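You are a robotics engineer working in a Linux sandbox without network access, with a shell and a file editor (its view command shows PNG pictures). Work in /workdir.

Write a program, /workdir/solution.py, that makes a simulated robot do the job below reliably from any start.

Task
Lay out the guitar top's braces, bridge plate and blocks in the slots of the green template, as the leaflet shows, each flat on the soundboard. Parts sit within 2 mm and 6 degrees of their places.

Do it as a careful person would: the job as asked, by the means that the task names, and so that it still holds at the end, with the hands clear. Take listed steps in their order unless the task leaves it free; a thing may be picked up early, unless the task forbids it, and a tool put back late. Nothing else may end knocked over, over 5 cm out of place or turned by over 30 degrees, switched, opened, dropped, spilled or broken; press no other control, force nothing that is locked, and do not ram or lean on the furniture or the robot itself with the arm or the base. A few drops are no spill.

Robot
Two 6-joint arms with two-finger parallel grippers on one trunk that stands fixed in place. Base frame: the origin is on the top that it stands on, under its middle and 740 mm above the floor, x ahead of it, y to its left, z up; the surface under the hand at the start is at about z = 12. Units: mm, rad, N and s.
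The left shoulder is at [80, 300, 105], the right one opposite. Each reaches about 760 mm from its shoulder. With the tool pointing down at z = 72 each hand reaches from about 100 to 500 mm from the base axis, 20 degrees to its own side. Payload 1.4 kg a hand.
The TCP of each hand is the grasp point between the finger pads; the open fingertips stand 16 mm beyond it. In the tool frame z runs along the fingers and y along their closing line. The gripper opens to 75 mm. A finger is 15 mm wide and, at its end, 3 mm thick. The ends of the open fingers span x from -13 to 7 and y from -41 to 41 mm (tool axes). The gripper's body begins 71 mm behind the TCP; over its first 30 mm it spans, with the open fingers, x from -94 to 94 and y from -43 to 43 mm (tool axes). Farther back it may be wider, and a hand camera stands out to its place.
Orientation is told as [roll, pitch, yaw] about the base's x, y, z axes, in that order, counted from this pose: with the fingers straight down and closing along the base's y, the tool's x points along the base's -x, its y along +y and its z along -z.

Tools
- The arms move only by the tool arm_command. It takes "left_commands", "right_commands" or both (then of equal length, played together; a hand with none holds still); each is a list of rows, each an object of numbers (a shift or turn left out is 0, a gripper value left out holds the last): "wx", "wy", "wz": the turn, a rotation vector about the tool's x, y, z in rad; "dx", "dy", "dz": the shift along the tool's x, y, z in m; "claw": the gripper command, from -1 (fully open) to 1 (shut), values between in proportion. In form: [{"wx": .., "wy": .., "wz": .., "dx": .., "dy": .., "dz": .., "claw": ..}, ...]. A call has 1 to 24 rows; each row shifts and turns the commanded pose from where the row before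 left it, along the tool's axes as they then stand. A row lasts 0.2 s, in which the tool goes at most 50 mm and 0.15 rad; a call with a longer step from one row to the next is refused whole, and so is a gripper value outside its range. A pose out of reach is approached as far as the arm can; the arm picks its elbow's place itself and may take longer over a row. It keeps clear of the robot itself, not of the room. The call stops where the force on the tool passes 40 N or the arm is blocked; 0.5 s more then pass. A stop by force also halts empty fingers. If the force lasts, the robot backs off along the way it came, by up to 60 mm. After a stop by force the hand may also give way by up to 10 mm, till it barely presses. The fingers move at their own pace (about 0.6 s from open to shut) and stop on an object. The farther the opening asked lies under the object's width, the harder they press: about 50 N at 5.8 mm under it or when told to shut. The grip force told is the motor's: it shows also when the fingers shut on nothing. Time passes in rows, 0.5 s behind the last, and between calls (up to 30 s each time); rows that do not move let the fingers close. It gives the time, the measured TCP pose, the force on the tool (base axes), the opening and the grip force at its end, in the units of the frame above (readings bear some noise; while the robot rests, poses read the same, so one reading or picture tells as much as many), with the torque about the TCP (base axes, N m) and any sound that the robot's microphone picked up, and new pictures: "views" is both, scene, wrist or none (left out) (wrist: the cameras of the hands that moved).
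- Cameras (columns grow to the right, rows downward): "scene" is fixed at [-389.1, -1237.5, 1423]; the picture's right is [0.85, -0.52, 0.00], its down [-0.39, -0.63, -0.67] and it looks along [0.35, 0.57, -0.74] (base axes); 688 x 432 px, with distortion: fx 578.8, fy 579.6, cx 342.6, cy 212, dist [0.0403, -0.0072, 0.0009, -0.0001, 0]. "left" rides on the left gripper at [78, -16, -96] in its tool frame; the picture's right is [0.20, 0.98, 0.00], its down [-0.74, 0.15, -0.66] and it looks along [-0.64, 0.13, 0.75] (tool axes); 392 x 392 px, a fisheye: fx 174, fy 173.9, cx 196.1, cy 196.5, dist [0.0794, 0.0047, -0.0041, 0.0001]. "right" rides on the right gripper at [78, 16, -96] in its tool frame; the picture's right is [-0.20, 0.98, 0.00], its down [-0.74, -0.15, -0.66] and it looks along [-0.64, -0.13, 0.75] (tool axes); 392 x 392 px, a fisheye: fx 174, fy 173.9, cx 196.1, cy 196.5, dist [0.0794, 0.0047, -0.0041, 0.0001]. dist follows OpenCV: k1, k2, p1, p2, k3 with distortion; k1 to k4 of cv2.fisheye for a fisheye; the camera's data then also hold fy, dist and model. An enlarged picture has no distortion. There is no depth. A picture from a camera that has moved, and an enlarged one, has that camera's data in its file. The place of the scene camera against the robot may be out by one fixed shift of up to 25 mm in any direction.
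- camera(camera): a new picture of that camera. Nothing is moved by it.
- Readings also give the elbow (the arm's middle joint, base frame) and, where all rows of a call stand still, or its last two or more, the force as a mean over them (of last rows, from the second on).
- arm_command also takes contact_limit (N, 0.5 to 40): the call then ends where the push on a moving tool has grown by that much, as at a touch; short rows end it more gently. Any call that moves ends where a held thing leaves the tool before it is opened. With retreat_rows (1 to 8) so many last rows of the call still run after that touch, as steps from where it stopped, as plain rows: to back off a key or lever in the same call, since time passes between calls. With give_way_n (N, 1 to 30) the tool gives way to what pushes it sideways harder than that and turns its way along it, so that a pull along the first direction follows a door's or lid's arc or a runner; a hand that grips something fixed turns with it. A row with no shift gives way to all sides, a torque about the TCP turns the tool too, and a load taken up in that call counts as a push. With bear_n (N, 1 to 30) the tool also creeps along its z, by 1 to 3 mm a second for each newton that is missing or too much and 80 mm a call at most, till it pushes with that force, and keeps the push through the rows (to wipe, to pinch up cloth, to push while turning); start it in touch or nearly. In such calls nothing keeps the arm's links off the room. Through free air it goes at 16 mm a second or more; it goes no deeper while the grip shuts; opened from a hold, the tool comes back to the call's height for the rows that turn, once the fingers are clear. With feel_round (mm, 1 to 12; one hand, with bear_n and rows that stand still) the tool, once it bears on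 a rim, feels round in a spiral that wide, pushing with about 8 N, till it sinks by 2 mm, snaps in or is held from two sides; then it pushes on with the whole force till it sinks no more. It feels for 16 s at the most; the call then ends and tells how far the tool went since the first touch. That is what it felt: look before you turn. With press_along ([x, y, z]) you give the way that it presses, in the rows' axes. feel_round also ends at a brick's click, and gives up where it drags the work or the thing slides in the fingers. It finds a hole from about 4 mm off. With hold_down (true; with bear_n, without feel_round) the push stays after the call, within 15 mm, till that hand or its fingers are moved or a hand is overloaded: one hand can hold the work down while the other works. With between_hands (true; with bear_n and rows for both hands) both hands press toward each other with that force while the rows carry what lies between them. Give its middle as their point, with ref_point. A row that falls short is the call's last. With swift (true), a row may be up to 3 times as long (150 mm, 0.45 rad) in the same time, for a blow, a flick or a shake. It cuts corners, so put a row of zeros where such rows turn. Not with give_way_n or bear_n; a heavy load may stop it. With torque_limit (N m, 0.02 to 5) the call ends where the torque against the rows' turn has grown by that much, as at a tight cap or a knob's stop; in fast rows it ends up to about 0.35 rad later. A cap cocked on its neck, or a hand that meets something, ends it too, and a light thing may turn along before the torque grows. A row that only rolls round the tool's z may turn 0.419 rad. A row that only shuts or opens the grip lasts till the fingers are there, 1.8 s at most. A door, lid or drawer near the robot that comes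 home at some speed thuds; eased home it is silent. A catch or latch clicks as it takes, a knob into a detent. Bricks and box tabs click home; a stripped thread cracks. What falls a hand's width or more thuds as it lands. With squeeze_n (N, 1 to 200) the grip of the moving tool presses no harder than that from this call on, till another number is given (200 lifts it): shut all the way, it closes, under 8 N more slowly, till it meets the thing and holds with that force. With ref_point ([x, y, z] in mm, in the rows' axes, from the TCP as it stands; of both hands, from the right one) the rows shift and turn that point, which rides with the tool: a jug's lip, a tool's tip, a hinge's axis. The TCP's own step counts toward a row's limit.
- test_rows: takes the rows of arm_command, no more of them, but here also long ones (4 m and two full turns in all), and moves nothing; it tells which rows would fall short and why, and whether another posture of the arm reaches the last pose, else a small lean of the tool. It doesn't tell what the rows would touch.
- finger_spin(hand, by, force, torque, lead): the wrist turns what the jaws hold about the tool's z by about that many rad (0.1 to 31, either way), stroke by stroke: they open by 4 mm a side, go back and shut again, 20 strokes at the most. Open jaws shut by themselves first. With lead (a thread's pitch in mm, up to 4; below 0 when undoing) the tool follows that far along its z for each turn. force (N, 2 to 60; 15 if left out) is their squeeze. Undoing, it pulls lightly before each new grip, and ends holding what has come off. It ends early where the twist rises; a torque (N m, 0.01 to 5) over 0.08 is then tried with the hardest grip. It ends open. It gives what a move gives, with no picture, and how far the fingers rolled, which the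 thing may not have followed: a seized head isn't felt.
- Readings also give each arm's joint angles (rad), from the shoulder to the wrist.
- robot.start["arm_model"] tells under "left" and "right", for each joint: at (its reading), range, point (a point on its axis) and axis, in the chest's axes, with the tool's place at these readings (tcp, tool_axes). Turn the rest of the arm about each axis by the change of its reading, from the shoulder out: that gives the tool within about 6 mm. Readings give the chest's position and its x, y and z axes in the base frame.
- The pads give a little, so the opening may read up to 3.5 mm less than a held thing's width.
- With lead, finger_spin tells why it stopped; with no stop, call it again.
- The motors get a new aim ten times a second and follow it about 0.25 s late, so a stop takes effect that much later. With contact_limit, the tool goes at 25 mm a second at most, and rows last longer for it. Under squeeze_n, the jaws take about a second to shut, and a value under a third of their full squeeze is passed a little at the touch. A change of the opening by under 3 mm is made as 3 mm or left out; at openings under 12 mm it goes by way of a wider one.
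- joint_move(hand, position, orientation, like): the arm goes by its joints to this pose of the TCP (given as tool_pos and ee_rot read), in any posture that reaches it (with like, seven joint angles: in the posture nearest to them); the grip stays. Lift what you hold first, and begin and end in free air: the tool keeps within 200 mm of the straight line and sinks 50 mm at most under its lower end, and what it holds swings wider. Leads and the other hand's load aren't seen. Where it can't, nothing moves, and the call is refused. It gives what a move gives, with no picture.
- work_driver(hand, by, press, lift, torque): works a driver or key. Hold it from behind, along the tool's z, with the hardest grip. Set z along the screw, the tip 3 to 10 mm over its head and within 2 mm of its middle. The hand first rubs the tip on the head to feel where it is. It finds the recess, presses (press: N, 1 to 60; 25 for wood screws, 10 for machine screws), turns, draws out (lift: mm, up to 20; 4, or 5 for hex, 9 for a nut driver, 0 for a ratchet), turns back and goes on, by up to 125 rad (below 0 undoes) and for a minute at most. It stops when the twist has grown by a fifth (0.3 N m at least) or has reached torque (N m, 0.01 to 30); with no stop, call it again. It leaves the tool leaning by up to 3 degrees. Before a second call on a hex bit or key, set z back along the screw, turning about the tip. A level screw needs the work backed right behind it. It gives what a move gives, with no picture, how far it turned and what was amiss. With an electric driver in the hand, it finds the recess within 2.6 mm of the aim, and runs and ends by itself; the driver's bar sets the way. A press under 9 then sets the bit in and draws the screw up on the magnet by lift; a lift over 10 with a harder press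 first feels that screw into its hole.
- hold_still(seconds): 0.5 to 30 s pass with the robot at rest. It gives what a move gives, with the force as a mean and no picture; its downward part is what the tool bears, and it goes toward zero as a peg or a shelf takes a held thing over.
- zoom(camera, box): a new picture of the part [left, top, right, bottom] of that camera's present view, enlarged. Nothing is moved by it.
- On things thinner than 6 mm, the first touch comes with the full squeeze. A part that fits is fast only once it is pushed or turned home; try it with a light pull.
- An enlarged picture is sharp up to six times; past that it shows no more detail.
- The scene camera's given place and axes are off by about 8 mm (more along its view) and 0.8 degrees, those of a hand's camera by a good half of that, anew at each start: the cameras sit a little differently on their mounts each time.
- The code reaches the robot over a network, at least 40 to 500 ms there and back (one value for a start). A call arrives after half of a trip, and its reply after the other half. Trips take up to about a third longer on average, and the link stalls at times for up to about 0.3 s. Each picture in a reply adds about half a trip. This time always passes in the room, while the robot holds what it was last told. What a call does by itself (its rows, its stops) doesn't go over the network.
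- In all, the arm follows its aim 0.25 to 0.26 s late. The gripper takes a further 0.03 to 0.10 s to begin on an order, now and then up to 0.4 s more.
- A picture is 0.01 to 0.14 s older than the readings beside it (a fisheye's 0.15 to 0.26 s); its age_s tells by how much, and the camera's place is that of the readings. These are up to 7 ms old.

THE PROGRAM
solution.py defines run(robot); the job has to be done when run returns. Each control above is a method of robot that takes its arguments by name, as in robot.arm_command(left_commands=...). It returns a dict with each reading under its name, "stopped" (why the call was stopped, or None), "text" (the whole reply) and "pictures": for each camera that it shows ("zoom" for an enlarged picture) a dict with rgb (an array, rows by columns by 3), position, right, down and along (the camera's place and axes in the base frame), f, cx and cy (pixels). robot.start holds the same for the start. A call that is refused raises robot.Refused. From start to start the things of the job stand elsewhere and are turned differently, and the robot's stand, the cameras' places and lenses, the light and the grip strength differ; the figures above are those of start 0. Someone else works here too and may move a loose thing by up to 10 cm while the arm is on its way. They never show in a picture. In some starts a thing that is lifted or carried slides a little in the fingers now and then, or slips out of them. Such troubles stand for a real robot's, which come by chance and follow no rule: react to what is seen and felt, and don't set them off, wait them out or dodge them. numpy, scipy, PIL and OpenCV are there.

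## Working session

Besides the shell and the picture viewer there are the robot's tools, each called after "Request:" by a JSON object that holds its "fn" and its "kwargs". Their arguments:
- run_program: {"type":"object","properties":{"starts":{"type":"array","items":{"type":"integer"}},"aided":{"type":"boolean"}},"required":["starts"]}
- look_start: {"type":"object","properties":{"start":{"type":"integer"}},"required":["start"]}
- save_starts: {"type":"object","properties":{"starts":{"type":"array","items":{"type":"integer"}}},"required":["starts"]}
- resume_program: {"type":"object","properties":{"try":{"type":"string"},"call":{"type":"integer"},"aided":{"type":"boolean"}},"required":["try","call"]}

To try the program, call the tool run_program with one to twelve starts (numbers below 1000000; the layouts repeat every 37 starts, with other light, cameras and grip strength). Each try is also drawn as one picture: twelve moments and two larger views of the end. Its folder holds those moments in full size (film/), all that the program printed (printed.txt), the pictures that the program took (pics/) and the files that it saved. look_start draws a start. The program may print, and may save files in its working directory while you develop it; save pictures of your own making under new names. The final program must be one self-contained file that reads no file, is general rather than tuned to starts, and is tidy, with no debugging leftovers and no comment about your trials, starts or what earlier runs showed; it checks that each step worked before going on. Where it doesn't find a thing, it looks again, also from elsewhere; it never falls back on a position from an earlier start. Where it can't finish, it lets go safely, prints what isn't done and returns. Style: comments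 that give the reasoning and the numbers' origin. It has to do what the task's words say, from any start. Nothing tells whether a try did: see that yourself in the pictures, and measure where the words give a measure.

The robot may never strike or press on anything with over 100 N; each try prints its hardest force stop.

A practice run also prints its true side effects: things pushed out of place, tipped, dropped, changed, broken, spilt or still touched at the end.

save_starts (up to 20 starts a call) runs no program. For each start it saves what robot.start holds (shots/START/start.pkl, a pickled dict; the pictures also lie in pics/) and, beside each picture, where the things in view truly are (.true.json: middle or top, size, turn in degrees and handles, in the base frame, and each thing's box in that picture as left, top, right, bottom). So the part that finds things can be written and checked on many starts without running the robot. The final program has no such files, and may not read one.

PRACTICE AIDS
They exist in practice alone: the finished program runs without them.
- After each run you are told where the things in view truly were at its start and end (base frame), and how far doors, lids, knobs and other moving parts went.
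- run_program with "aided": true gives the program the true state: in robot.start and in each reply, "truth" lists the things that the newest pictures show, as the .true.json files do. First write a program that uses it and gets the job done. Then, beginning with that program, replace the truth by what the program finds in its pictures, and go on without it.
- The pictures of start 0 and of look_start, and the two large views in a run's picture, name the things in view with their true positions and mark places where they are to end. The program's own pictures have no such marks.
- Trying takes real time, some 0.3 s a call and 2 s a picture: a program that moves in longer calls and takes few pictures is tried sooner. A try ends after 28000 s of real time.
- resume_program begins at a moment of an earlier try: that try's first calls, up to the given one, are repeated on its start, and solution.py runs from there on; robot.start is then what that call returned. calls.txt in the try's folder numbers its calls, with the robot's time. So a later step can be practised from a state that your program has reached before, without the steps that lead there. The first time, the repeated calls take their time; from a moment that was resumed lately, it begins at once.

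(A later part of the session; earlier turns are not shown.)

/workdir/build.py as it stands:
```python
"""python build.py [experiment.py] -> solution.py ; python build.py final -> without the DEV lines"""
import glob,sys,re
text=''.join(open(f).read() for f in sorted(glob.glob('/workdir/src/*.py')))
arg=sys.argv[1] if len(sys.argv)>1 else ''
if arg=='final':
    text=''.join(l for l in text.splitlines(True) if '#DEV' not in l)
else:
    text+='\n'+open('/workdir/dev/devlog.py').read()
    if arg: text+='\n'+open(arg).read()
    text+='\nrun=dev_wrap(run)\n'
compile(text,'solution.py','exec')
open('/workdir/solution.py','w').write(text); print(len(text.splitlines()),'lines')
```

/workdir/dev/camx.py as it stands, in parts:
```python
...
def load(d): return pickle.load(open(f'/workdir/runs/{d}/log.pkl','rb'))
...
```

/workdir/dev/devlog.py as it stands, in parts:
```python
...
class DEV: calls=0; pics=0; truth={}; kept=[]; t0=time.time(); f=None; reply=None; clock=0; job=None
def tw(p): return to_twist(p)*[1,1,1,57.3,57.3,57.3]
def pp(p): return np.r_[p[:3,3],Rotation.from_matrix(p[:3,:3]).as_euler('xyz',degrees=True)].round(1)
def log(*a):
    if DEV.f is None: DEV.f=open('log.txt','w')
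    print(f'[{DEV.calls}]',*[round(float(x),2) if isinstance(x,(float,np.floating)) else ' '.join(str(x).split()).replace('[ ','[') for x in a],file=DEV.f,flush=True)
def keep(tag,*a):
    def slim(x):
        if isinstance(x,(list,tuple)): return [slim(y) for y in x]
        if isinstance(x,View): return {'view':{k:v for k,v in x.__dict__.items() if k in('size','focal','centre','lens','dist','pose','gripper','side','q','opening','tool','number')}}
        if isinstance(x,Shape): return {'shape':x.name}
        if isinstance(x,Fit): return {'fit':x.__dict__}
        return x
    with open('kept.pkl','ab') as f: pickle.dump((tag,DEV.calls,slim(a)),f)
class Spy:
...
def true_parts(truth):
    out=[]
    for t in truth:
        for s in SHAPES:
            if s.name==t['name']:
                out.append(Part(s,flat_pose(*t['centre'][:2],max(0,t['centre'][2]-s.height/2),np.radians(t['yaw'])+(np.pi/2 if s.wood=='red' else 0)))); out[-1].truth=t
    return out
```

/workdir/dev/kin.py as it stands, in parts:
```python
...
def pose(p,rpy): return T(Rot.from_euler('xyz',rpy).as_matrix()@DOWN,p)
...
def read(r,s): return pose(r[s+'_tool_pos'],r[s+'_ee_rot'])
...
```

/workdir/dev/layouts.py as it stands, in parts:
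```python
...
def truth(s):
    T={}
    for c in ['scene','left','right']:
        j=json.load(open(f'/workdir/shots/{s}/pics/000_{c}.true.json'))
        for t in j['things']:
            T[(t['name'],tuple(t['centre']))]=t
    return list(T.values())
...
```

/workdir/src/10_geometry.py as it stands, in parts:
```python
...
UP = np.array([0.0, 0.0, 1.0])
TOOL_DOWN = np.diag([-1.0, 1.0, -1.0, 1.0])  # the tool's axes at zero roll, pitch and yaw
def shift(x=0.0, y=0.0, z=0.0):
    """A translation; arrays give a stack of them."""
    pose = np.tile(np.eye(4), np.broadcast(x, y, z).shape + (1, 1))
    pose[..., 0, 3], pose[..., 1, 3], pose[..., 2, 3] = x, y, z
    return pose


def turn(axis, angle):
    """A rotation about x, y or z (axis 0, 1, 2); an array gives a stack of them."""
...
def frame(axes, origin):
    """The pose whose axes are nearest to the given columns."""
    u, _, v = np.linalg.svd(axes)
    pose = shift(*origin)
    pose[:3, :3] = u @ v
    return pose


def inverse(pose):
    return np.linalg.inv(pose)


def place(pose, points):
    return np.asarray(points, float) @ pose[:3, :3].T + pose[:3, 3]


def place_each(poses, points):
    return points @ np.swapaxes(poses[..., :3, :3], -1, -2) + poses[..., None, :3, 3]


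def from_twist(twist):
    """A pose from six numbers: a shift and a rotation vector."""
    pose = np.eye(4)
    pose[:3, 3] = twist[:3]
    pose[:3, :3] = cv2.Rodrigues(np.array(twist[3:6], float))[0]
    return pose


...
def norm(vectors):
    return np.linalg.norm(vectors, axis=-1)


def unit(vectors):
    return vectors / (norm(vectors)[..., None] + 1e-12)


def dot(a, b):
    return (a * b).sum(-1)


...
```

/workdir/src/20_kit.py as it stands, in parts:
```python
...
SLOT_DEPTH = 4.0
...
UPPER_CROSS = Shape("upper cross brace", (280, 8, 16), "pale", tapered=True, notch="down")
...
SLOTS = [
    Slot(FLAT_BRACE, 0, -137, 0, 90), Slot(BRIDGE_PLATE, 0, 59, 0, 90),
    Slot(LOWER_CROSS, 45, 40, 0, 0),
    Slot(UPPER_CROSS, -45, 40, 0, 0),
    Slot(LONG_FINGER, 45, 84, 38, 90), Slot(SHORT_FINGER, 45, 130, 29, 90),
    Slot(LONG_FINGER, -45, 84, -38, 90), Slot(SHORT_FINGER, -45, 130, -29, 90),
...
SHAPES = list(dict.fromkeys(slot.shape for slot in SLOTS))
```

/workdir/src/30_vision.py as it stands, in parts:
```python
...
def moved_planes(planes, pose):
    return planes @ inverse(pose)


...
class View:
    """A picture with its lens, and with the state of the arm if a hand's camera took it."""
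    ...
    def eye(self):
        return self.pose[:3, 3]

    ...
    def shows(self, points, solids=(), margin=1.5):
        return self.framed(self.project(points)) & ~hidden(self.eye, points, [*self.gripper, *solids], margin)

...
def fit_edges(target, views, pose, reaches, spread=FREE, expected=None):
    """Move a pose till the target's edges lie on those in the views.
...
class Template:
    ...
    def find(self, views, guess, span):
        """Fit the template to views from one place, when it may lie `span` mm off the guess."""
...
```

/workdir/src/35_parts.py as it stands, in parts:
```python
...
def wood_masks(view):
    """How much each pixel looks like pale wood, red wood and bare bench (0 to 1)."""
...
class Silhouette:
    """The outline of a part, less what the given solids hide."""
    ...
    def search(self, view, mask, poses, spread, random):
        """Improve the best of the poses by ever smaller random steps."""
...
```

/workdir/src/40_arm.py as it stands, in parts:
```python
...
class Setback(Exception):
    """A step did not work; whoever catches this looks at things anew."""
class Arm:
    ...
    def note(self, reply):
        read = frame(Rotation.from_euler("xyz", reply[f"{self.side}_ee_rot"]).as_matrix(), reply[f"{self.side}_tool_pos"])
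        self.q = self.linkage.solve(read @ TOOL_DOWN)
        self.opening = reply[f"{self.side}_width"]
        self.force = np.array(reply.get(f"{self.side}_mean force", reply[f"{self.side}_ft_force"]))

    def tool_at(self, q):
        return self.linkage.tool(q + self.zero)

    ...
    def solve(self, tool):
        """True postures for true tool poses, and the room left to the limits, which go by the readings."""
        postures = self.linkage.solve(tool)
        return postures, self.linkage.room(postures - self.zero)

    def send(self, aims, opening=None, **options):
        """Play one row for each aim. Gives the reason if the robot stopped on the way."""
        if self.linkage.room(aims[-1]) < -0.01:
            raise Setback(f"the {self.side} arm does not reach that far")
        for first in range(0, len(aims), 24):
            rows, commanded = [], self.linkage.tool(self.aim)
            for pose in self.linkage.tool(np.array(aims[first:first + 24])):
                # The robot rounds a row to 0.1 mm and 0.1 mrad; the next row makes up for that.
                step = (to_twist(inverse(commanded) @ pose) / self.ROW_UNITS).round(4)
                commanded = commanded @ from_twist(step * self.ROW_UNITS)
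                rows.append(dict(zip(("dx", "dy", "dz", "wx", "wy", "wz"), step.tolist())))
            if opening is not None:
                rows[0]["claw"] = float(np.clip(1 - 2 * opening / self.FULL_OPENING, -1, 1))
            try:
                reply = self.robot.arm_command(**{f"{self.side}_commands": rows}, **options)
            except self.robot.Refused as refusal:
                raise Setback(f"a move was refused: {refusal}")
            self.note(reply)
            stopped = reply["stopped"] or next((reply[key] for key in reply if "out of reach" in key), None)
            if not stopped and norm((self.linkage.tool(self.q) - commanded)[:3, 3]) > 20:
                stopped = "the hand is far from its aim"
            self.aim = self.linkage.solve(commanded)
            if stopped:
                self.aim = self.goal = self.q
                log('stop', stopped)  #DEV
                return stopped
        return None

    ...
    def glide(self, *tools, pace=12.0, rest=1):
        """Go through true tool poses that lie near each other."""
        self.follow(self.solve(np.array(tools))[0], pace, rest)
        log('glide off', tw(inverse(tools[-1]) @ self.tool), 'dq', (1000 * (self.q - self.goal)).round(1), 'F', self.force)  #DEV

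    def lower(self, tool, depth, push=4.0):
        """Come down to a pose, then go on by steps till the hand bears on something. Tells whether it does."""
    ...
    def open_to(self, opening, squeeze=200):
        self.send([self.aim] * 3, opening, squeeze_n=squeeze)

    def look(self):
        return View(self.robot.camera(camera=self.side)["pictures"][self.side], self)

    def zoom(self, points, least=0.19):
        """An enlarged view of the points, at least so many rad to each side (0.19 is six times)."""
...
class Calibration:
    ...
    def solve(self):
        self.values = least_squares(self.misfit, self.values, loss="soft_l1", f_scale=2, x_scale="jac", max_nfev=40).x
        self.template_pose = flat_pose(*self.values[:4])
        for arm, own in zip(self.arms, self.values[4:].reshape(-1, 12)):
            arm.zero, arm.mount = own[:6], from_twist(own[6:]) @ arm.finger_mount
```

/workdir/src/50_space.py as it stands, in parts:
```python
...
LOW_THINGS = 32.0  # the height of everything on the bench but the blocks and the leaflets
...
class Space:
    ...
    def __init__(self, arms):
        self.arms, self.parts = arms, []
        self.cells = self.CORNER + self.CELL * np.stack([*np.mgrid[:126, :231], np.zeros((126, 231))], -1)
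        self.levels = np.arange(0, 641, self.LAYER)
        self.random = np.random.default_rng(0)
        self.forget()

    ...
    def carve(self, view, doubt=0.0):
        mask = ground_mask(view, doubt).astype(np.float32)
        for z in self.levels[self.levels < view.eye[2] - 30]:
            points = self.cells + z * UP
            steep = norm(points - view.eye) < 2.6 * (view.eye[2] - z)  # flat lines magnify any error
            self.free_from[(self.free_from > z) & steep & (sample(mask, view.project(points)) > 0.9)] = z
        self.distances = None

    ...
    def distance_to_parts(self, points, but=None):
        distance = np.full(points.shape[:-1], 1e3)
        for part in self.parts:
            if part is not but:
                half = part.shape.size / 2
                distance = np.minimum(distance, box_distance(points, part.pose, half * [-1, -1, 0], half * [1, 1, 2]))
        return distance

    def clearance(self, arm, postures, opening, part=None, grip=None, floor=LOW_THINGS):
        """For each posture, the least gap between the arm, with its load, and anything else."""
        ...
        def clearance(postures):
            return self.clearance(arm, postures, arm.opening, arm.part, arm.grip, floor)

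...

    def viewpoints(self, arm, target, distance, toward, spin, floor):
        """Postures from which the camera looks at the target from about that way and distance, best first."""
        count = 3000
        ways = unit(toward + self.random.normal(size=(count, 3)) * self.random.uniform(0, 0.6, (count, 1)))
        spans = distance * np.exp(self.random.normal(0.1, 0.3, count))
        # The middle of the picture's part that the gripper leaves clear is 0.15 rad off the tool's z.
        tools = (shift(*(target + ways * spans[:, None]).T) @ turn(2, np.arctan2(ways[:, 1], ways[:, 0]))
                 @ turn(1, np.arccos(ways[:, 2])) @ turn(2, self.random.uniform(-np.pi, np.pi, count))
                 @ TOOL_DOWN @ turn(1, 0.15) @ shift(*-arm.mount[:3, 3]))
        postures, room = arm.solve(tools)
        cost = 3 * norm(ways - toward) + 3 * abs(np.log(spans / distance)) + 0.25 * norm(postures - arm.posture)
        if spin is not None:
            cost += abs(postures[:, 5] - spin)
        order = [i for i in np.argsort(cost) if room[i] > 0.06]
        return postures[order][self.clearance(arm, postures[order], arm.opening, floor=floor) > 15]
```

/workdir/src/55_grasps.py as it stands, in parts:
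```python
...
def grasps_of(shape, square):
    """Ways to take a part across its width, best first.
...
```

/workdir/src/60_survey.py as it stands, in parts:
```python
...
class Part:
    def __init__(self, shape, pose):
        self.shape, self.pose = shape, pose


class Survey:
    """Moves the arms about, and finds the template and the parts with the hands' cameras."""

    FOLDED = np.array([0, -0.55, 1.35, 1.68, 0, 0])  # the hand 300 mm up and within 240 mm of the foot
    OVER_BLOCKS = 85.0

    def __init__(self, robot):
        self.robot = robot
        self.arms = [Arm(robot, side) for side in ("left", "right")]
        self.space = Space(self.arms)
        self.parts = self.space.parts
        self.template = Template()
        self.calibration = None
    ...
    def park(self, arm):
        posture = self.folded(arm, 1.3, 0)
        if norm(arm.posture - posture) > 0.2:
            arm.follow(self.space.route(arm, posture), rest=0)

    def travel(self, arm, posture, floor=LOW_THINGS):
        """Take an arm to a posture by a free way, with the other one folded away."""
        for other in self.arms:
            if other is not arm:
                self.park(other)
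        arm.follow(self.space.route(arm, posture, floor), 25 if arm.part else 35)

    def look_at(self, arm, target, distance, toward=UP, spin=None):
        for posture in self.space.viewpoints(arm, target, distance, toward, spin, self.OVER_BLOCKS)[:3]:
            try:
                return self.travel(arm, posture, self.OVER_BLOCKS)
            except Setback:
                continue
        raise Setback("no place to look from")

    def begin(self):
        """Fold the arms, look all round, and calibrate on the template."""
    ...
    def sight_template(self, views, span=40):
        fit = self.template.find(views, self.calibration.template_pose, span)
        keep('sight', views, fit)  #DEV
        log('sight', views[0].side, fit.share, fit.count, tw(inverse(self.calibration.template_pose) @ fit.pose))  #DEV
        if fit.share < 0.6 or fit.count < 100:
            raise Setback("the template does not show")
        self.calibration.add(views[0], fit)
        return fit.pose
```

```bash
cd /workdir; python - <<'E'
s=open('src/50_space.py').read()
a=s.index('    def viewpoints(')
s=s[:a]+'''    def viewpoints(self, arm, points, distance, toward, spin, floor):
        """Postures from which the camera sees the points from about that way and distance, best first."""
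        count = 3000
        ways = unit(toward + self.random.normal(size=(count, 3)) * self.random.uniform(0, 0.6, (count, 1)))
        spans = distance * np.exp(self.random.normal(0.1, 0.3, count))
        # The gripper and the lens leave a window of 0.35 by 0.8 rad to each side, 0.1 rad off the tool's z.
        eyes = (shift(*(points.mean(0) + ways * spans[:, None]).T) @ turn(2, np.arctan2(ways[:, 1], ways[:, 0]))
                @ turn(1, np.arccos(ways[:, 2])) @ turn(2, self.random.uniform(-np.pi, np.pi, count)) @ TOOL_DOWN)
        postures, room = arm.solve(eyes @ turn(1, 0.1) @ shift(*-arm.mount[:3, 3]))
        outside = (abs(unit(place_each(inverse(eyes), points))[..., :2]) - (0.3, 0.6)).max((1, 2)).clip(0)
        cost = 3 * norm(ways - toward) + 3 * abs(np.log(spans / distance)) + 0.25 * norm(postures - arm.posture) + 30 * outside
        if spin is not None:
            cost += abs(postures[:, 5] - spin)
        order = [i for i in np.argsort(cost) if room[i] > 0.06]
        return postures[order][self.clearance(arm, postures[order], arm.opening, floor=floor) > 15]
'''
s=s.replace("self.arms, self.parts = arms, []","self.arms, self.parts, self.board = arms, [], None")
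s=s.replace('''        distance = np.full(points.shape[:-1], 1e3)
        for part in self.parts:''','''        distance = np.full(points.shape[:-1], 1e3)
        for part in self.parts:''')
open('src/50_space.py','w').write(s)
s=open('src/60_survey.py').read()
s=s.replace('''        self.shape, self.pose = shape, pose
''','''        self.shape, self.pose = shape, pose
        self.slot = None  # once it was seen to sit in one

    @property
    def solid(self):
        return moved_planes(self.shape.planes, self.pose)

    @property
    def corners(self):
        return place(self.pose, self.shape.corners)

    @property
    def middle(self):
        return place(self.pose, self.shape.middle)
''')
s=s.replace('''arm, target, distance, toward=UP, spin=None):
        for posture in self.space.viewpoints(arm, target, distance''','''arm, points, distance, toward=UP, spin=None):
        for posture in self.space.viewpoints(arm, np.atleast_2d(points), distance''')
s=s.replace('''        fit = self.template.find(''','''        self.template.solids = [part.solid for part in self.parts]
        fit = self.template.find(''')
open('src/60_survey.py','w').write(s)
E
cat > src/70_handling.py <<'E'


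# ----------------------------------------------------------------------------------------------
# Taking a part up and seating it
# ----------------------------------------------------------------------------------------------

CARRY_HEIGHT = 46.0  # of a carried part's underside: clear of the low things and the seated braces


def raised(tool, rise):
    """Tool poses drawn back along the fingers till they are so much higher."""
    return tool @ shift(z=rise / tool[..., 2, 2])


class Handler(Survey):
    def __init__(self, robot):
        super().__init__(robot)
        self.square_grasps = {shape: grasps_of(shape, True) for shape in SHAPES}

    def feasible(self, arm, tools, opening, part, grips=None):
        """Which stacks of tool poses (poses by ways) the arm can take without meeting anything."""
        postures, room = arm.solve(tools)
        good = (room > 0.05).all(0)
        for posture in postures:
            ways = np.flatnonzero(good)
            if len(ways):
                good[ways] = self.space.clearance(arm, posture[ways], opening, part, None if grips is None else grips[ways], -5) > 2
        return good

    def can_take(self, arm, part, pose, grasps):
        tools = pose @ grasps.tool
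        return self.feasible(arm, np.array([tools, raised(tools, CARRY_HEIGHT)]), part.shape.width + 14, part)

    def can_seat(self, arm, part, seat, grips):
        tools = seat @ inverse(grips)
        return self.feasible(arm, np.array([tools, shift(z=CARRY_HEIGHT - seat[2, 3]) @ tools]), part.shape.width + 8, part)

    def seats(self, slot, template_pose):
        seat = template_pose @ slot.seat
        return [seat, seat @ turn(2, np.pi)] if slot.shape.reversible else [seat]

    def view_part(self, arm, part, doubt):
        """An enlarged view of what shows of a part that may lie `doubt` mm off."""
        points = place(part.pose, part.shape.edge_points)
        points = points[View(arm.first_picture, arm).shows(points)]
        if len(points) < 10:
            raise Setback(f"the {part.shape.name} is out of sight")
        return arm.zoom((points[:, None] + doubt * np.vstack([np.eye(3), -np.eye(3)])).reshape(-1, 3))

    def track(self, view, part, spread):
        """Fit a part anew, near where it was."""
        outline = Silhouette(part.shape, [other.solid for other in self.parts if other is not part])
        spread = np.array(spread)
        fit = fit_edges(outline, [view], part.pose, (4, 2.5, 1.5, 1, 0.6), spread)
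        if fit.share < 0.85:
            starts = np.array([part.pose @ from_twist(twist) for twist in self.space.random.normal(size=(400, 6)) * spread])
            start = outline.search(view, wood_masks(view)[part.shape.wood], starts, spread / 2, self.space.random)
            fit = min(fit, fit_edges(outline, [view], start, (3, 1.5, 1, 0.6), spread, part.pose), key=lambda f: f.error)
        keep('track', view, part.shape, part.pose, fit)  #DEV
        log('track', part.shape.name, fit.share, fit.count, tw(inverse(part.pose) @ fit.pose), 'z', fit.pose[2, 3])  #DEV
        if fit.share < 0.6:
            raise Setback(f"the {part.shape.name} is not where it was")
        return fit.pose

    def pick(self, arm, part, grasp):
        shape = part.shape
        arm.open_to(grasp.opening)
        self.travel(arm, arm.solve(raised(part.pose @ grasp.tool, CARRY_HEIGHT))[0])
        part.pose = self.track(self.view_part(arm, part, 12), part, (5, 5, 2, 0.01, 0.01, 0.03))
        arm.glide(raised(part.pose @ grasp.tool, shape.height - grasp.tips + 3), rest=3)
        part.pose = self.track(self.view_part(arm, part, 6), part, (1, 1, 2, 0.01, 0.01, 0.02))
        tool = part.pose @ grasp.tool
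        if shape.height < LOW_THINGS:
            on_bench = shift(z=-grasp.tips - part.pose[2, 3]) @ tool
            arm.lower(shift(z=3) @ on_bench, 10)
            log('bench at', (arm.tool - on_bench)[2, 3], 'part', part.pose[2, 3])  #DEV
        arm.glide(tool)
        arm.open_to(0)
        log('shut', arm.opening, tw(inverse(tool) @ arm.tool), DEV.reply[arm.side + '_grip_force'])  #DEV
        if not -3.6 < arm.opening - shape.width < 1.5:
            raise Setback(f"the fingers missed the {shape.name}")
        arm.part, arm.grip = part, squared(inverse(arm.tool) @ part.pose)
        self.track_held(arm, self.view_part(arm, part, 6), (1, 0.3, 0.3, 0.01, 0.005, 0.01))
        arm.glide(raised(arm.tool, CARRY_HEIGHT - part.pose[2, 3]))

    def track_held(self, arm, view, spread):
        arm.part.pose = arm.tool @ arm.grip
        arm.part.pose = self.track(view, arm.part, spread)
        arm.grip = inverse(arm.tool) @ arm.part.pose
        log('grip', pp(arm.grip))  #DEV

    def bring(self, arm, slot, way_round):
        """Carry the held part to just over its slot. Gives the seat as seen from there."""
        part = arm.part
        seat = self.seats(slot, self.calibration.template_pose)[way_round]
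        self.travel(arm, arm.solve(shift(z=CARRY_HEIGHT - seat[2, 3]) @ seat @ inverse(arm.grip))[0])
        arm.glide(shift(z=(18 if slot.shape is UPPER_CROSS else 6) + 6) @ seat @ inverse(arm.grip), rest=3)
        part.pose = arm.tool @ arm.grip
        views = [arm.look(), self.view_part(arm, part, 15)]
        self.track_held(arm, views[1], (3, 0.2, 0.5, 0.01, 0.01, 0.005))
        return self.seats(slot, self.sight_template(views))[way_round]

    def insert(self, arm, seat):
        shape = arm.part.shape
        end, side = np.sign(arm.grip[0, 0]), -1
        corner = shift(end * shape.length / 2, side * shape.width / 2)

        def tool(beyond_end, beyond_side, height, tilt):
            tilted = turn(0, -side * tilt * min(0.17, 1.7 / shape.width)) @ turn(1, end * tilt * 2 / shape.length)
            return (seat @ corner @ shift(end * beyond_end, side * beyond_side, height) @ tilted
                    @ inverse(corner) @ inverse(arm.grip))

        def show(tag): log(tag, (place(inverse(seat) @ arm.tool @ arm.grip, [corner[:3, 3], corner[:3, 3] * [-1, 1, 1]]) - [corner[:3, 3], corner[:3, 3] * [-1, 1, 1]]) * [end, side, 1])  #DEV
        arm.lower(tool(-3, -2, SLOT_DEPTH + 2, 1), 6, 3)
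        sunk = (inverse(seat) @ arm.tool_at(arm.goal) @ arm.grip @ corner)[2, 3]
        show('touch')  #DEV
        arm.glide(tool(-3, 5, sunk - 1, 1), pace=2)
        show('side')  #DEV
        arm.glide(tool(6, 4, sunk - 2, 0.6), pace=2)
        show('end')  #DEV
        arm.glide(tool(3, 1, -1.5, 0), tool(0, 0, -3, 0), pace=2)
        show('home')  #DEV

    def let_go(self, arm):
        part = arm.part
        part.pose = arm.tool @ arm.grip
        arm.glide(arm.tool)
        arm.open_to(arm.opening + 8)
        arm.part = arm.grip = None
        arm.glide(raised(arm.tool, 35), rest=3)


def squared(grip):
    """A part's pose in the tool's frame once flat pads have centred it and turned it straight."""
    across = np.array([0, np.sign(grip[1, 1]), 0])
    along = unit(grip[:3, 0] * [1, 0, 1])
    return frame(np.transpose([along, across, np.cross(along, across)]), grip[:3, 3] * [1, 0, 1])
E
cat >> dev/devlog.py <<'E'
def checkpoint(job,**extra):
    class P(pickle.Pickler):
        def persistent_id(s,o):
            if isinstance(o,Spy): return ('robot',)
            if isinstance(o,Shape): return ('shape',o.name)
            if isinstance(o,Slot): return ('slot',SLOTS.index(o))
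            if isinstance(o,type) and globals().get(o.__name__) is o and o.__module__==Spy.__module__: return ('class',o.__name__)
    os.makedirs('cp',exist_ok=True)
    with open(f'cp/{DEV.calls}.pkl','wb') as f: P(f).dump((job,extra,DEV.calls,DEV.clock))
    open('cp/index.txt','a').write(f'{DEV.calls} {DEV.clock} {DEV.reply["left_tool_pos"][0]} {DEV.reply["right_tool_pos"][0]}\n'); log('CHECKPOINT')
def load_checkpoint(path,robot):
    class U(pickle.Unpickler):
        def persistent_load(s,p):
            return robot if p[0]=='robot' else [x for x in globals().values() if isinstance(x,Shape) and x.name==p[1]][0] if p[0]=='shape' else SLOTS[p[1]] if p[0]=='slot' else globals()[p[1]]
    return U(open(path,'rb')).load()
def restore(robot):
    import glob
    st=robot.start
    if st['clock']<1: return None,None
    best=[]
    for f in sorted(glob.glob('/workdir/runs/*/cp/index.txt'))[::-1]:
        for l in open(f):
            n,c,a,b=l.split(); best.append((round(abs(float(c)-st['clock'])/10+abs(float(a)-st['left_tool_pos'][0])+abs(float(b)-st['right_tool_pos'][0]),3),len(best),f.replace('index.txt',n+'.pkl')))
    d,_,path=min(best); job,extra,DEV.calls,_=load_checkpoint(path,robot); log('restored',path,d); return job,extra
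E
cat > dev/e8.py <<'E'
def tell(robot,S,slot):
    robot.camera(camera='scene'); seat=DEV.T@slot.seat
    p=min((p for p in true_parts(DEV.last_truth) if p.shape is slot.shape),key=lambda p:norm(p.pose[:3,3]-seat[:3,3]),default=None)
    if p: log('TRUTH',p.truth['name'],(inverse(seat)@p.pose)[:2,3],p.truth['tilt'],p.truth['foot_top_z'])
def run(robot):
    S,x=restore(robot)
    if S is None:
        S=Handler(robot); S.begin()
        for a in S.arms: S.park(a)
        robot.camera(camera='scene'); S.parts+=true_parts(DEV.last_truth); log([t for t in DEV.last_truth if not true_parts([t])][:9])
        S.arms[0].open_to(20); checkpoint(S)
    DEV.T=S.calibration.template_pose
    for slot in [SLOTS[i] for i in (0,4,5,8,9,10,11)]:
        for part in [p for p in S.parts if p.shape is slot.shape and not p.slot]:
            g=S.square_grasps[part.shape]
            arm=min(S.arms,key=lambda a:norm(a.linkage.foot-part.middle))
            try:
                S.look_at(arm,part.corners,240,unit(UP+.4*part.pose[:3,1]*np.sign(dot(part.pose[:3,1],arm.linkage.foot-part.middle))))
                S.space.carve(arm.look()); part.pose=S.track(S.view_part(arm,part,20),part,(8,8,3,.01,.01,.03))
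                ways=[(g[ok][0].cost,i,k,g[ok][0]) for i,a in enumerate(S.arms) for k,seat in enumerate(S.seats(slot,DEV.T)) for ok in [S.can_take(a,part,part.pose,g)&S.can_seat(a,part,seat,g.grip)] if ok.any()]
                log('=====',part.shape.name,[w[:3] for w in ways])
                if not ways: continue
                _,i,k,grasp=min(ways,key=lambda w:w[0]); arm=S.arms[i]
                S.pick(arm,part,grasp); seat=S.bring(arm,slot,k); arm.send([arm.aim]); checkpoint(S,i=i,seat=seat,slot=slot)
                S.insert(arm,seat); S.view_part(arm,part,15); S.let_go(arm); S.view_part(arm,part,15); part.slot=slot; tell(robot,S,slot); break
            except Setback as e:
                log('SETBACK',e)
                if arm.part: return
E
python build.py dev/e8.py
```

```text
1423 lines
```

Request:
{"fn": "run_program", "kwargs": {"starts": [0,7], "aided": true}}

```text
start 0: the program ran to its end; ended at 146 s after 81 calls; force stops 0; side effects: top flat is still touched; picture: runs/015_start0/film.png
truly, at the start (base frame, mm): lower cross brace middle [360.0, 31.0, 8.0], turned 10.0 degrees; upper cross brace middle [383.0, -484.0, 8.0], turned 4.0 degrees; transverse bar middle [336.0, -28.0, 8.0], turned -1.0 degrees; flat brace middle [279.0, 106.0, 8.0], turned 6.0 degrees; long tone bar middle [294.0, -541.0, 7.0], turned 0.0 degrees; short tone bar middle [60.0, -453.0, 7.0], turned -139.0 degrees; long finger brace middle [89.0, -130.0, 6.0], turned -116.0 degrees; short finger brace middle [122.0, 50.0, 6.0], turned -14.0 degrees; long finger brace middle [210.0, -604.0, 6.0], turned 117.0 degrees; short finger brace middle [150.0, -464.0, 6.0], turned 140.0 degrees; bridge plate middle [421.0, -596.0, 10.0],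 turned 3.0 degrees; neck block middle [268.0, 189.0, 29.0], turned 120.0 degrees; end block middle [473.0, 115.0, 33.0], turned 24.0 degrees; pickup cover middle [429.0, 340.0, 12.0], turned -95.0 degrees; maple spacer middle [359.0, 285.0, 5.0], turned -87.0 degrees; pole piece middle [299.0, 315.0, 19.0], turned -90.0 degrees
truly, at the end (base frame, mm): lower cross brace middle [360.0, 31.0, 8.0], turned 10.0 degrees; upper cross brace middle [383.0, -484.0, 8.0], turned 4.0 degrees; transverse bar middle [336.0, -28.0, 8.0], turned -1.0 degrees; flat brace middle [349.0, -89.0, 26.0], turned 3.0 degrees; long tone bar middle [294.0, -541.0, 7.0], turned 0.0 degrees; short tone bar middle [60.0, -453.0, 7.0], turned -139.0 degrees; long finger brace middle [210.0, -604.0, 6.0], turned 117.0 degrees; short finger brace middle [150.0, -464.0, 6.0], turned 140.0 degrees; bridge plate middle [421.0, -596.0, 10.0], turned 3.0 degrees; neck block middle [268.0, 189.0, 29.0], turned 120.0 degrees; end block middle [473.0, 115.0, 33.0], turned 24.0 degrees; leaflet middle [631.0, -220.0, 133.0], turned -88.0 degrees; maple spacer middle [359.0, 285.0, 5.0], turned -87.0 degrees; pickup cover middle [429.0, 340.0, 12.0], turned -95.0 degrees

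start 7: the program ran to its end; ended at 492 s after 305 calls; force stops 0; side effects: none; picture: runs/015_start7/film.png
truly, at the start (base frame, mm): lower cross brace middle [256.0, -82.0, 8.0], turned -3.0 degrees; upper cross brace middle [95.0, -588.0, 8.0], turned 90.0 degrees; transverse bar middle [190.0, 73.0, 8.0], turned -19.0 degrees; flat brace middle [343.0, -33.0, 3.0], turned 1.0 degrees; long tone bar middle [371.0, -672.0, 7.0], turned 82.0 degrees; short tone bar middle [285.0, -739.0, 7.0], turned 89.0 degrees; long finger brace middle [640.0, -62.0, 6.0], turned -63.0 degrees; short finger brace middle [297.0, -117.0, 6.0], turned 13.0 degrees; long finger brace middle [100.0, -788.0, 6.0], turned 107.0 degrees; short finger brace middle [48.0, -604.0, 6.0], turned -165.0 degrees; bridge plate middle [419.0, -697.0, 10.0], turned 0.0 degrees; neck block middle [508.0, 110.0, 29.0], turned 103.0 degrees; end block middle [466.0, 28.0, 33.0], turned -36.0 degrees; pickup cover middle [429.0, 240.0, 12.0], turned -95.0 degrees; maple spacer middle [359.0, 285.0, 5.0], turned -93.0 degrees; pole piece middle [299.0, 295.0, 19.0], turned -90.0 degrees
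truly, at the end (base frame, mm): lower cross brace middle [256.0, -82.0, 8.0], turned -3.0 degrees; upper cross brace middle [95.0, -588.0, 8.0], turned 90.0 degrees; transverse bar middle [352.0, -216.0, 25.0], turned 180.0 degrees; flat brace middle [356.0, -193.0, 20.0], turned 0.0 degrees; long tone bar middle [342.0, -455.0, 22.0], turned -160.0 degrees; short tone bar middle [383.0, -482.0, 22.0], turned -160.0 degrees; long finger brace middle [640.0, -62.0, 6.0], turned -63.0 degrees; short finger brace middle [469.0, -399.0, 23.0], turned 44.0 degrees; long finger brace middle [440.0, -363.0, 21.0], turned -136.0 degrees; short finger brace middle [48.0, -604.0, 6.0], turned -165.0 degrees; bridge plate middle [419.0, -697.0, 10.0], turned 0.0 degrees; neck block middle [354.0, -165.0, 47.0], turned 89.0 degrees; end block middle [466.0, 28.0, 33.0], turned -36.0 degrees; leaflet middle [624.0, -338.0, 133.0], turned -87.0 degrees; maple spacer middle [359.0, 185.0, 5.0], turned -87.0 degrees; pickup cover middle [429.0, 240.0, 12.0], turned -95.0 degrees
```

```bash
cd /workdir; grep -v "box\|sight\|mount" runs/015_start0/log.txt | cut -c1-900 | tail -32; echo; grep -v "box\|glide\|mount\|name" runs/015_start7/log.txt | grep "=====\|TRUTH\|touch\|side\|end \|home\|bench\|shut\|SETB"
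```

```text
[60] [{'name': 'pole piece', 'centre': [254.0, 395.0, 19.0], 'size': [10.0, 9.0, 21.0], 'yaw': -90.0, 'tilt': 0, 'foot_top_z': [8.0, 29.0]}, {'name': 'pole piece', 'centre': [254.0, 355.0, 19.0], 'size': [10.0, 9.0, 21.0], 'yaw': -90.0, 'tilt': 0, 'foot_top_z': [8.0, 29.0]}, {'name': 'bar magnet', 'centre': [247.0, 530.0, 5.0], 'size': [66.0, 12.0, 9.0], 'yaw': -86.0, 'tilt': 0, 'foot_top_z': [0.0, 9.0]}]
[61] CHECKPOINT
[64] track flat brace 0.9 63 [-12.52 1.39 -0.78 0.01 0.34 2.19] z 3.97
[64] ===== flat brace [(np.float64(0.16088654459904805), 0, 0)]
[67] track flat brace 0.76 42 [5.75 0.49 1.29 -0.05 0.2 -2.65] z 5.23
[68] glide off [11.38 -0.02 4.83 0.16 1.48 -2.07] dq [-11.3 -6.7 36.6 -13.8 -20.1 48.7] F [-0.57 -0.13 1.83]
[69] track flat brace 0.88 56 [1.15 1.71 -5.73 -0.06 2.05 0.42] z -0.51
[70] glide off [12.95 1.07 2.84 0.62 2.15 -1.78] dq [-5.5 -13.6 38.3 -6.7 -34.5 37.4] F [-3.2 3.5 9.1]
[71] glide off [13.09 1. 1.23 0.63 2.1 -1.67] dq [-6.9 -17.2 35.4 -0.9 -33.8 36.8] F [1.8 -0.3 9.9]
[72] glide off [13.44 0.66 0.4 0.75 2.1 -1.61] dq [-8.1 -19.7 35. 0.5 -35.2 37. ] F [1.9 2.1 19.1]
[72] bench at -1.67 part -0.51
[73] glide off [13.5 0.74 2.16 0.81 2.04 -1.61] dq [-7.7 -18.1 40.6 -8.1 -35.2 36.4] F [3.6 -0.3 5.2]
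[74] shut 13.9 [12.85 -2.42 2.14 1.41 2.04 -1.79] 49.8
[75] track flat brace 0.94 29 [-1.51 0.59 0.14 -0.15 0.06 -1.43] z -0.26
[75] grip [-26.4 0.6 18.8 179.7 -6. -178.6]
[76] glide off [9.85 0.56 5.38 0.07 1.61 -1.95] dq [-7.9 -5.9 34.9 -11.6 -21.8 42.1] F [2. -0.2 -1.1]
[78] glide off [5.78 4.43 6.35 -0.11 1.75 -1.8 ] dq [6.7 -25.8 78.1 -34. -24.5 26.2] F [5.7 -7.16 1.96]
[80] track flat brace 0.97 31 [-0.27 0.09 0.25 -0.05 -0.01 0.13] z 19.5
[80] grip [-26.2 0.7 18.5 179.7 -6. -178.7]
[81] CHECKPOINT
[81] SETBACK the left arm does not reach that far
[81] end: pics 36 clock 146.0 real 80.03 cpu 5.67

[67] ===== flat brace [(np.float64(0.0), 1, 0)]
[74] bench at 3.48 part 2.53
[76] shut 14.0 [2.38 -1.04 -0.42 -0.1 0.61 -0.14] 55.2
[87] touch [[-2.17 -1.63 1. ] [-2.16 -1.79 2.83]]
[88] side [[-3.1 0.47 1.5 ] [-3.09 1.38 3.16]]
[89] end [[-0.67 -0.47 -0.55] [-0.58 0.19 4.48]]
[90] home [[-1.23 -0.63 0.32] [-1.23 -0.87 1.18]]
[96] TRUTH flat brace [1.52 -1.28] 2 [15.0, 25.0]
[99] ===== long finger brace []
[103] ===== long finger brace [(np.float64(0.20561675835602827), 1, 1)]
[111] bench at 11.15 part 11.12
[113] shut 5.8 [0.76 -2.15 -1.54 0.69 -0.14 0.45] 54.9
[126] touch [[-1.8 -2.7 0.29] [-1.78 -2.55 2.08]]
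[127] side [[-2.82 -0.44 -0.36] [-2.79 -0.15 1.51]]
[128] end [[0.29 -1.42 -0.67] [0.36 -0.92 2.14]]
[129] home [[-1.68 -0.5 -2.62] [-1.68 -0.65 -2.15]]
[135] TRUTH long finger brace [-3.5 -0.12] 0 [15.0, 27.0]
[138] ===== short finger brace [(np.float64(0.5711576621000787), 1, 0)]
[145] bench at 2.43 part 2.78
[147] shut 5.8 [0.59 -0.94 1.43 -0.15 0.24 -0.08] 54.5
[158] touch [[-3. -0.71 1.84] [-2.94 -0.36 3.91]]
[159] side [[-2.05 0.69 2.23] [-2. 1.09 4.35]]
[160] end [[-0.74 1.59 1.1 ] [-0.65 1.66 3.84]]
[161] home [[-3.04 -0.35 0.71] [-3.02 -0.24 1.79]]
[167] TRUTH short finger brace [0.11 -0.03] 6 [14.0, 31.0]
[170] ===== long tone bar [(np.float64(0.10348522593601257), 1, 0)]
[179] bench at 4.7 part 6.7
[181] shut 5.8 [1.46 -1.33 1.13 -0.16 0.64 -0.11] 54.5
[193] touch [[-2.12 -0.72 1.84] [-2.11 -0.75 3.9 ]]
[194] side [[-2.85 0.5 2.45] [-2.84 0.15 4.34]]
[195] end [[0.57 -0.3 0.05] [0.64 -0.65 4.94]]
[196] home [[0.38 -0.16 -0.21] [0.38 -0.71 -0.13]]
[202] TRUTH long tone bar [3.21 0.04] 0 [15.0, 29.0]
[205] ===== short tone bar [(np.float64(0.20561675835602827), 1, 0)]
[216] bench at 6.07 part 10.19
[218] shut 5.8 [-2.07 0.31 -3.76 -0.18 -0.04 -0.16] 55.2
[227] touch [[-1.58 -1.71 3.88] [-1.57 -1.82 5.49]]
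[228] side [[-2.22 0.85 3.86] [-2.21 0.69 5.68]]
[229] end [[2.79 -0.03 3.37] [2.84 0.87 6.56]]
[230] home [[1.26 -0.15 0.16] [1.26 -0.07 -0.24]]
[236] TRUTH short tone bar [4.53 -0.02] 0 [15.0, 29.0]
[240] ===== transverse bar [(np.float64(0.15898522593601258), 1, 0), (np.float64(0.09044630648400315), 1, 1)]
[251] bench at 6.72 part 2.71
[253] shut 11.2 [-0.44 0.88 -1.25 0.13 -0.2 0.37] 55.0
[263] touch [[-3.3 -2.75 4.08] [-3.29 -2.6 6.2 ]]
[264] side [[-1.47 5.52 3.59] [-1.46 5.02 4.91]]
[265] end [[6.17 3.31 1.37] [6.17 3.47 2.8 ]]
[266] home [[2.51 -0.08 -0.15] [2.51 -0.12 -1.76]]
[272] TRUTH transverse bar [-2.7 -1.24] 1 [15.0, 35.0]
[277] ===== neck block [(np.float64(1.8505508252042546), 0, 1)]
[284] shut 25.2 [-7.39 -2.79 -2.02 0.61 -0.54 0.05] 54.7
[296] touch [[-5.49 -0.45 1.42] [-5.43 -0.75 4.08]]
[297] side [[-7.18 2.39 2.15] [-7.12 2.22 4.69]]
[298] end [[3.11 4.06 2.92] [3.15 3.63 4.91]]
[299] home [[-3.8 -1.98 2.33] [-3.79 -2.54 3.08]]
[305] TRUTH neck block [-0.21 0.73] 11 [14.0, 80.0]
```

```bash
cd /workdir; sed -n '/^\[138\]/,/^\[167\]/p' runs/015_start7/log.txt | grep -v box; grep "glide" runs/015_start7/log.txt | awk 'NR%12==0' | cut -c1-110; tail -22 runs/015_start0/calls.txt | cut -c1-150 | head -12
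```

```text
[138] track short finger brace 0.98 51 [-6.88 5.43 2.39 0.2 0. -0.06] z 2.39
[138] ===== short finger brace [(np.float64(0.5711576621000787), 1, 0)]
[141] track short finger brace 0.98 51 [2.43 1.49 0.44 0.41 0.26 0.46] z 2.84
[142] glide off [-0.06 -1.63 -0.39 0.15 0.16 0.01] dq [-4.7 -1.1 -1.3 5.3 0.8 3.5] F [-0.53 0.42 2.34]
[143] track short finger brace 1.0 52 [0.07 -1.77 -0.04 0.27 0.28 -0.28] z 2.78
[144] glide off [1.15 -0.86 -0.25 0.13 0.2 0.02] dq [-0.6 -1.6 1.8 3.9 -0.2 -0.6] F [-3.7 -0.8 7. ]
[145] glide off [0.85 -0.89 -1.43 0.13 0.2 0.02] dq [-0.4 -4.7 -0.6 9.4 -0.3 -0.8] F [-1.6 0.6 12.4]
[145] bench at 2.43 part 2.78
[146] glide off [0.53 -0.45 1.57 -0.13 0.01 -0.09] dq [-2.8 2. 5.5 -8.8 3.2 4.3] F [1. 1. -2.3]
[147] shut 5.8 [0.59 -0.94 1.43 -0.15 0.24 -0.08] 54.5
[148] track short finger brace 1.0 19 [0.86 -0.03 0.14 0.1 0.04 0.12] z 2.89
[148] grip [3.1 -0. 22.6 -179.8 -24.8 179.9]
[149] glide off [0.79 0.31 0.74 0.18 -0.13 0.15] dq [4.2 -0.3 4.5 -4. -5.5 -6.5] F [0.7 -0.6 -2.7]
[151] glide off [-0.93 0.24 -0.14 -0.09 -0.15 -0.11] dq [0.9 -0.1 -1.7 1.5 2.8 1. ] F [0. -0.25 2.24]
[153] track short finger brace 1.0 19 [-0.01 0. 0.08 0.11 0.04 0.01] z 27.61
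[153] grip [3.1 -0. 22.5 -179.7 -24.8 179.8]
[153] sight right 0.86 285 [-0.2 -0.85 0.54 -0.34 -0.36 0.05]
[154] CHECKPOINT
[155] glide off [-0.14 -0.27 -0.06 0.1 0.04 -0.15] dq [0.5 -0.7 0.5 -1.5 -1.4 1.4] F [-4.7 3.9 -0.8]
[156] glide off [-0.09 -0.68 -0.72 0.1 -0.12 0.02] dq [-1.8 -0. -2. 0.2 1.2 0.3] F [-0.6 1. 0.9]
[157] glide off [-0.12 -1.59 -0.9 0.28 -0.14 -0.09] dq [-2.3 0. -2.5 -2.5 0.1 1.2] F [-1.3 0.3 1.9]
[158] glide off [-0.18 -1.14 -0.55 0.17 -0.15 -0.09] dq [-1.8 0.4 -2. -1.7 1.1 1.5] F [-0.8 -0.2 3.1]
[158] touch [[-3. -0.71 1.84] [-2.94 -0.36 3.91]]
[159] glide off [0.41 4.08 -1.47 -1.03 -0.23 0.53] dq [-3.1 -0. -4.4 22.4 11.8 2.1] F [-7.8 5. -0.7]
[159] side [[-2.05 0.69 2.23] [-2. 1.09 4.35]]
[160] glide off [-6.07 2.34 0.95 -0.84 -2.21 0.05] dq [-1.4 -1.8 1.4 -3.6 41.1 -1.4] F [5.1 -1.5 4.9]
[160] end [[-0.74 1.59 1.1 ] [-0.65 1.66 3.84]]
[161] glide off [-3.95 0.17 -2.68 -0.27 -1.55 0.3 ] dq [-5.6 -5.7 -4.1 2.4 27.1 -3.1] F [1.1 -3. 10. ]
[161] home [[-3.04 -0.35 0.71] [-3.02 -0.24 1.79]]
[163] glide off [-1.52 -0.33 -2.03 0.09 -0.18 0.25] dq [-0.4 -2.1 -6.5 5.6 2.1 -5.1] F [-5.6 1.7 -1.2]
[165] glide off [0.43 -0.3 1.58 -0.06 0.13 -0.05] dq [1.1 3.9 0.4 -2.6 -1.7 0.5] F [2.1 -0.38 -1.78]
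[167] TRUTH short finger brace [0.11 -0.03] 6 [14.0, 31.0]
[89] glide off [-6.08 4. -1.73 -0.98 -1.58 0.11] dq [1.1 -5.7 -4.3 -21.4 9.1 -5.7] F [2.6 0.1 7.3]
[123] glide off [0.86 -0.42 0.57 0.07 0.13 0.07] dq [-1.3 1.5 1. -2. -2.1 0. ] F [1.8 -0.4 1.3]
[146] glide off [0.53 -0.45 1.57 -0.13 0.01 -0.09] dq [-2.8 2. 5.5 -8.8 3.2 4.3] F [1. 1. -2.3]
[174] glide off [-1.45 -2.51 2.4 0.12 0.12 0.4 ] dq [-6.8 -2.5 12.9 -8.4 1. -0.5] F [6.43 -7.61 0.6 ]
[194] glide off [-0.06 -4.58 -1.13 1.28 0.07 0.02] dq [-1.5 -3.2 -0.4 -11. -16.6 1.5] F [3. -2.7 2.4]
[217] glide off [-1.55 0.01 -2.96 -0.26 -0.1 -0.05] dq [-1.6 -1.1 -10.7 7.8 3.6 3. ] F [-3.3 8.1 -1.9]
[249] glide off [0.34 2.25 -5.93 -0.1 0.07 0.13] dq [1.7 -12.8 -4.1 19. -0.7 -4.1] F [-3.8 3.3 15.3]
[270] glide off [0.63 -1.13 0.66 -0.28 0.1 -0.11] dq [-4.5 -2.6 6.7 -3.3 4.7 6.5] F [0.08 0.87 -2.07]
[299] glide off [-6.11 -1.76 -1.93 0.75 -0.76 0.07] dq [2.1 -9.8 2.7 -18.5 3.8 -19.5] F [-1.3 -2.2 2.5]
60 116.9 s camera
61 118.3 s arm_command
62 122.9 s arm_command
63 123.0 s camera
64 123.1 s zoom
65 124.6 s arm_command
66 127.2 s arm_command
67 127.3 s zoom
68 129.8 s arm_command
69 129.9 s zoom
70 131.7 s arm_command
71 133.1 s arm_command
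```

```bash
cd /workdir; ls runs/015_start0; python - <<'E'
s=open('src/40_arm.py').read()
s=s.replace('''            self.note(reply)
''','''            self.note(reply)
            keep('send', self.side, self.aim, self.linkage.solve(commanded), self.q, np.array(aims[first:first + 24]), self.force, reply['text'])  #DEV
''')
open('src/40_arm.py','w').write(s)
E
cat > dev/e9.py <<'E'
def run(robot):
    S=Handler(robot); S.begin()
    for a in S.arms: S.park(a)
E
python build.py dev/e9.py
```

```text
calls.txt
cp
film
film.png
kept.pkl
log.txt
my
pics
printed.txt
solution.py
start.pkl
1399 lines
```

Request:
{"fn": "run_program", "kwargs": {"starts": [0]}}

```text
start 0: the program ran to its end; ended at 118 s after 59 calls; force stops 0; side effects: none; picture: runs/016_start0/film.png
truly, at the start (base frame, mm): lower cross brace middle [360.0, 31.0, 8.0], turned 10.0 degrees; upper cross brace middle [383.0, -484.0, 8.0], turned 4.0 degrees; transverse bar middle [336.0, -28.0, 8.0], turned -1.0 degrees; flat brace middle [279.0, 106.0, 8.0], turned 6.0 degrees; long tone bar middle [294.0, -541.0, 7.0], turned 0.0 degrees; short tone bar middle [60.0, -453.0, 7.0], turned -139.0 degrees; long finger brace middle [89.0, -130.0, 6.0], turned -116.0 degrees; short finger brace middle [122.0, 50.0, 6.0], turned -14.0 degrees; long finger brace middle [210.0, -604.0, 6.0], turned 117.0 degrees; short finger brace middle [150.0, -464.0, 6.0], turned 140.0 degrees; bridge plate middle [421.0, -596.0, 10.0], turned 3.0 degrees; neck block middle [268.0, 189.0, 29.0], turned 120.0 degrees; end block middle [473.0, 115.0, 33.0], turned 24.0 degrees; pickup cover middle [429.0, 340.0, 12.0], turned -95.0 degrees; maple spacer middle [359.0, 285.0, 5.0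], turned -87.0 degrees; pole piece middle [299.0, 315.0, 19.0], turned -90.0 degrees
truly, at the end (base frame, mm): lower cross brace middle [360.0, 31.0, 8.0], turned 10.0 degrees; upper cross brace middle [383.0, -484.0, 8.0], turned 4.0 degrees; transverse bar middle [336.0, -28.0, 8.0], turned -1.0 degrees; flat brace middle [279.0, 106.0, 8.0], turned 6.0 degrees; long tone bar middle [294.0, -541.0, 7.0], turned 0.0 degrees; short tone bar middle [60.0, -453.0, 7.0], turned -139.0 degrees; long finger brace middle [89.0, -130.0, 6.0], turned -116.0 degrees; short finger brace middle [122.0, 50.0, 6.0], turned -14.0 degrees; long finger brace middle [210.0, -604.0, 6.0], turned 117.0 degrees; short finger brace middle [150.0, -464.0, 6.0], turned 140.0 degrees; bridge plate middle [421.0, -596.0, 10.0], turned 3.0 degrees; neck block middle [268.0, 189.0, 29.0], turned 120.0 degrees; end block middle [473.0, 115.0, 33.0], turned 24.0 degrees; bar magnet middle [247.0, 530.0, 5.0], turned -86.0 degrees; maple spacer middle [359.0, 385.0, 5.0], turned -93.0 degrees; pickup base plate middle [254.0, 695.0, 18.0], turned -90.0 degrees
```

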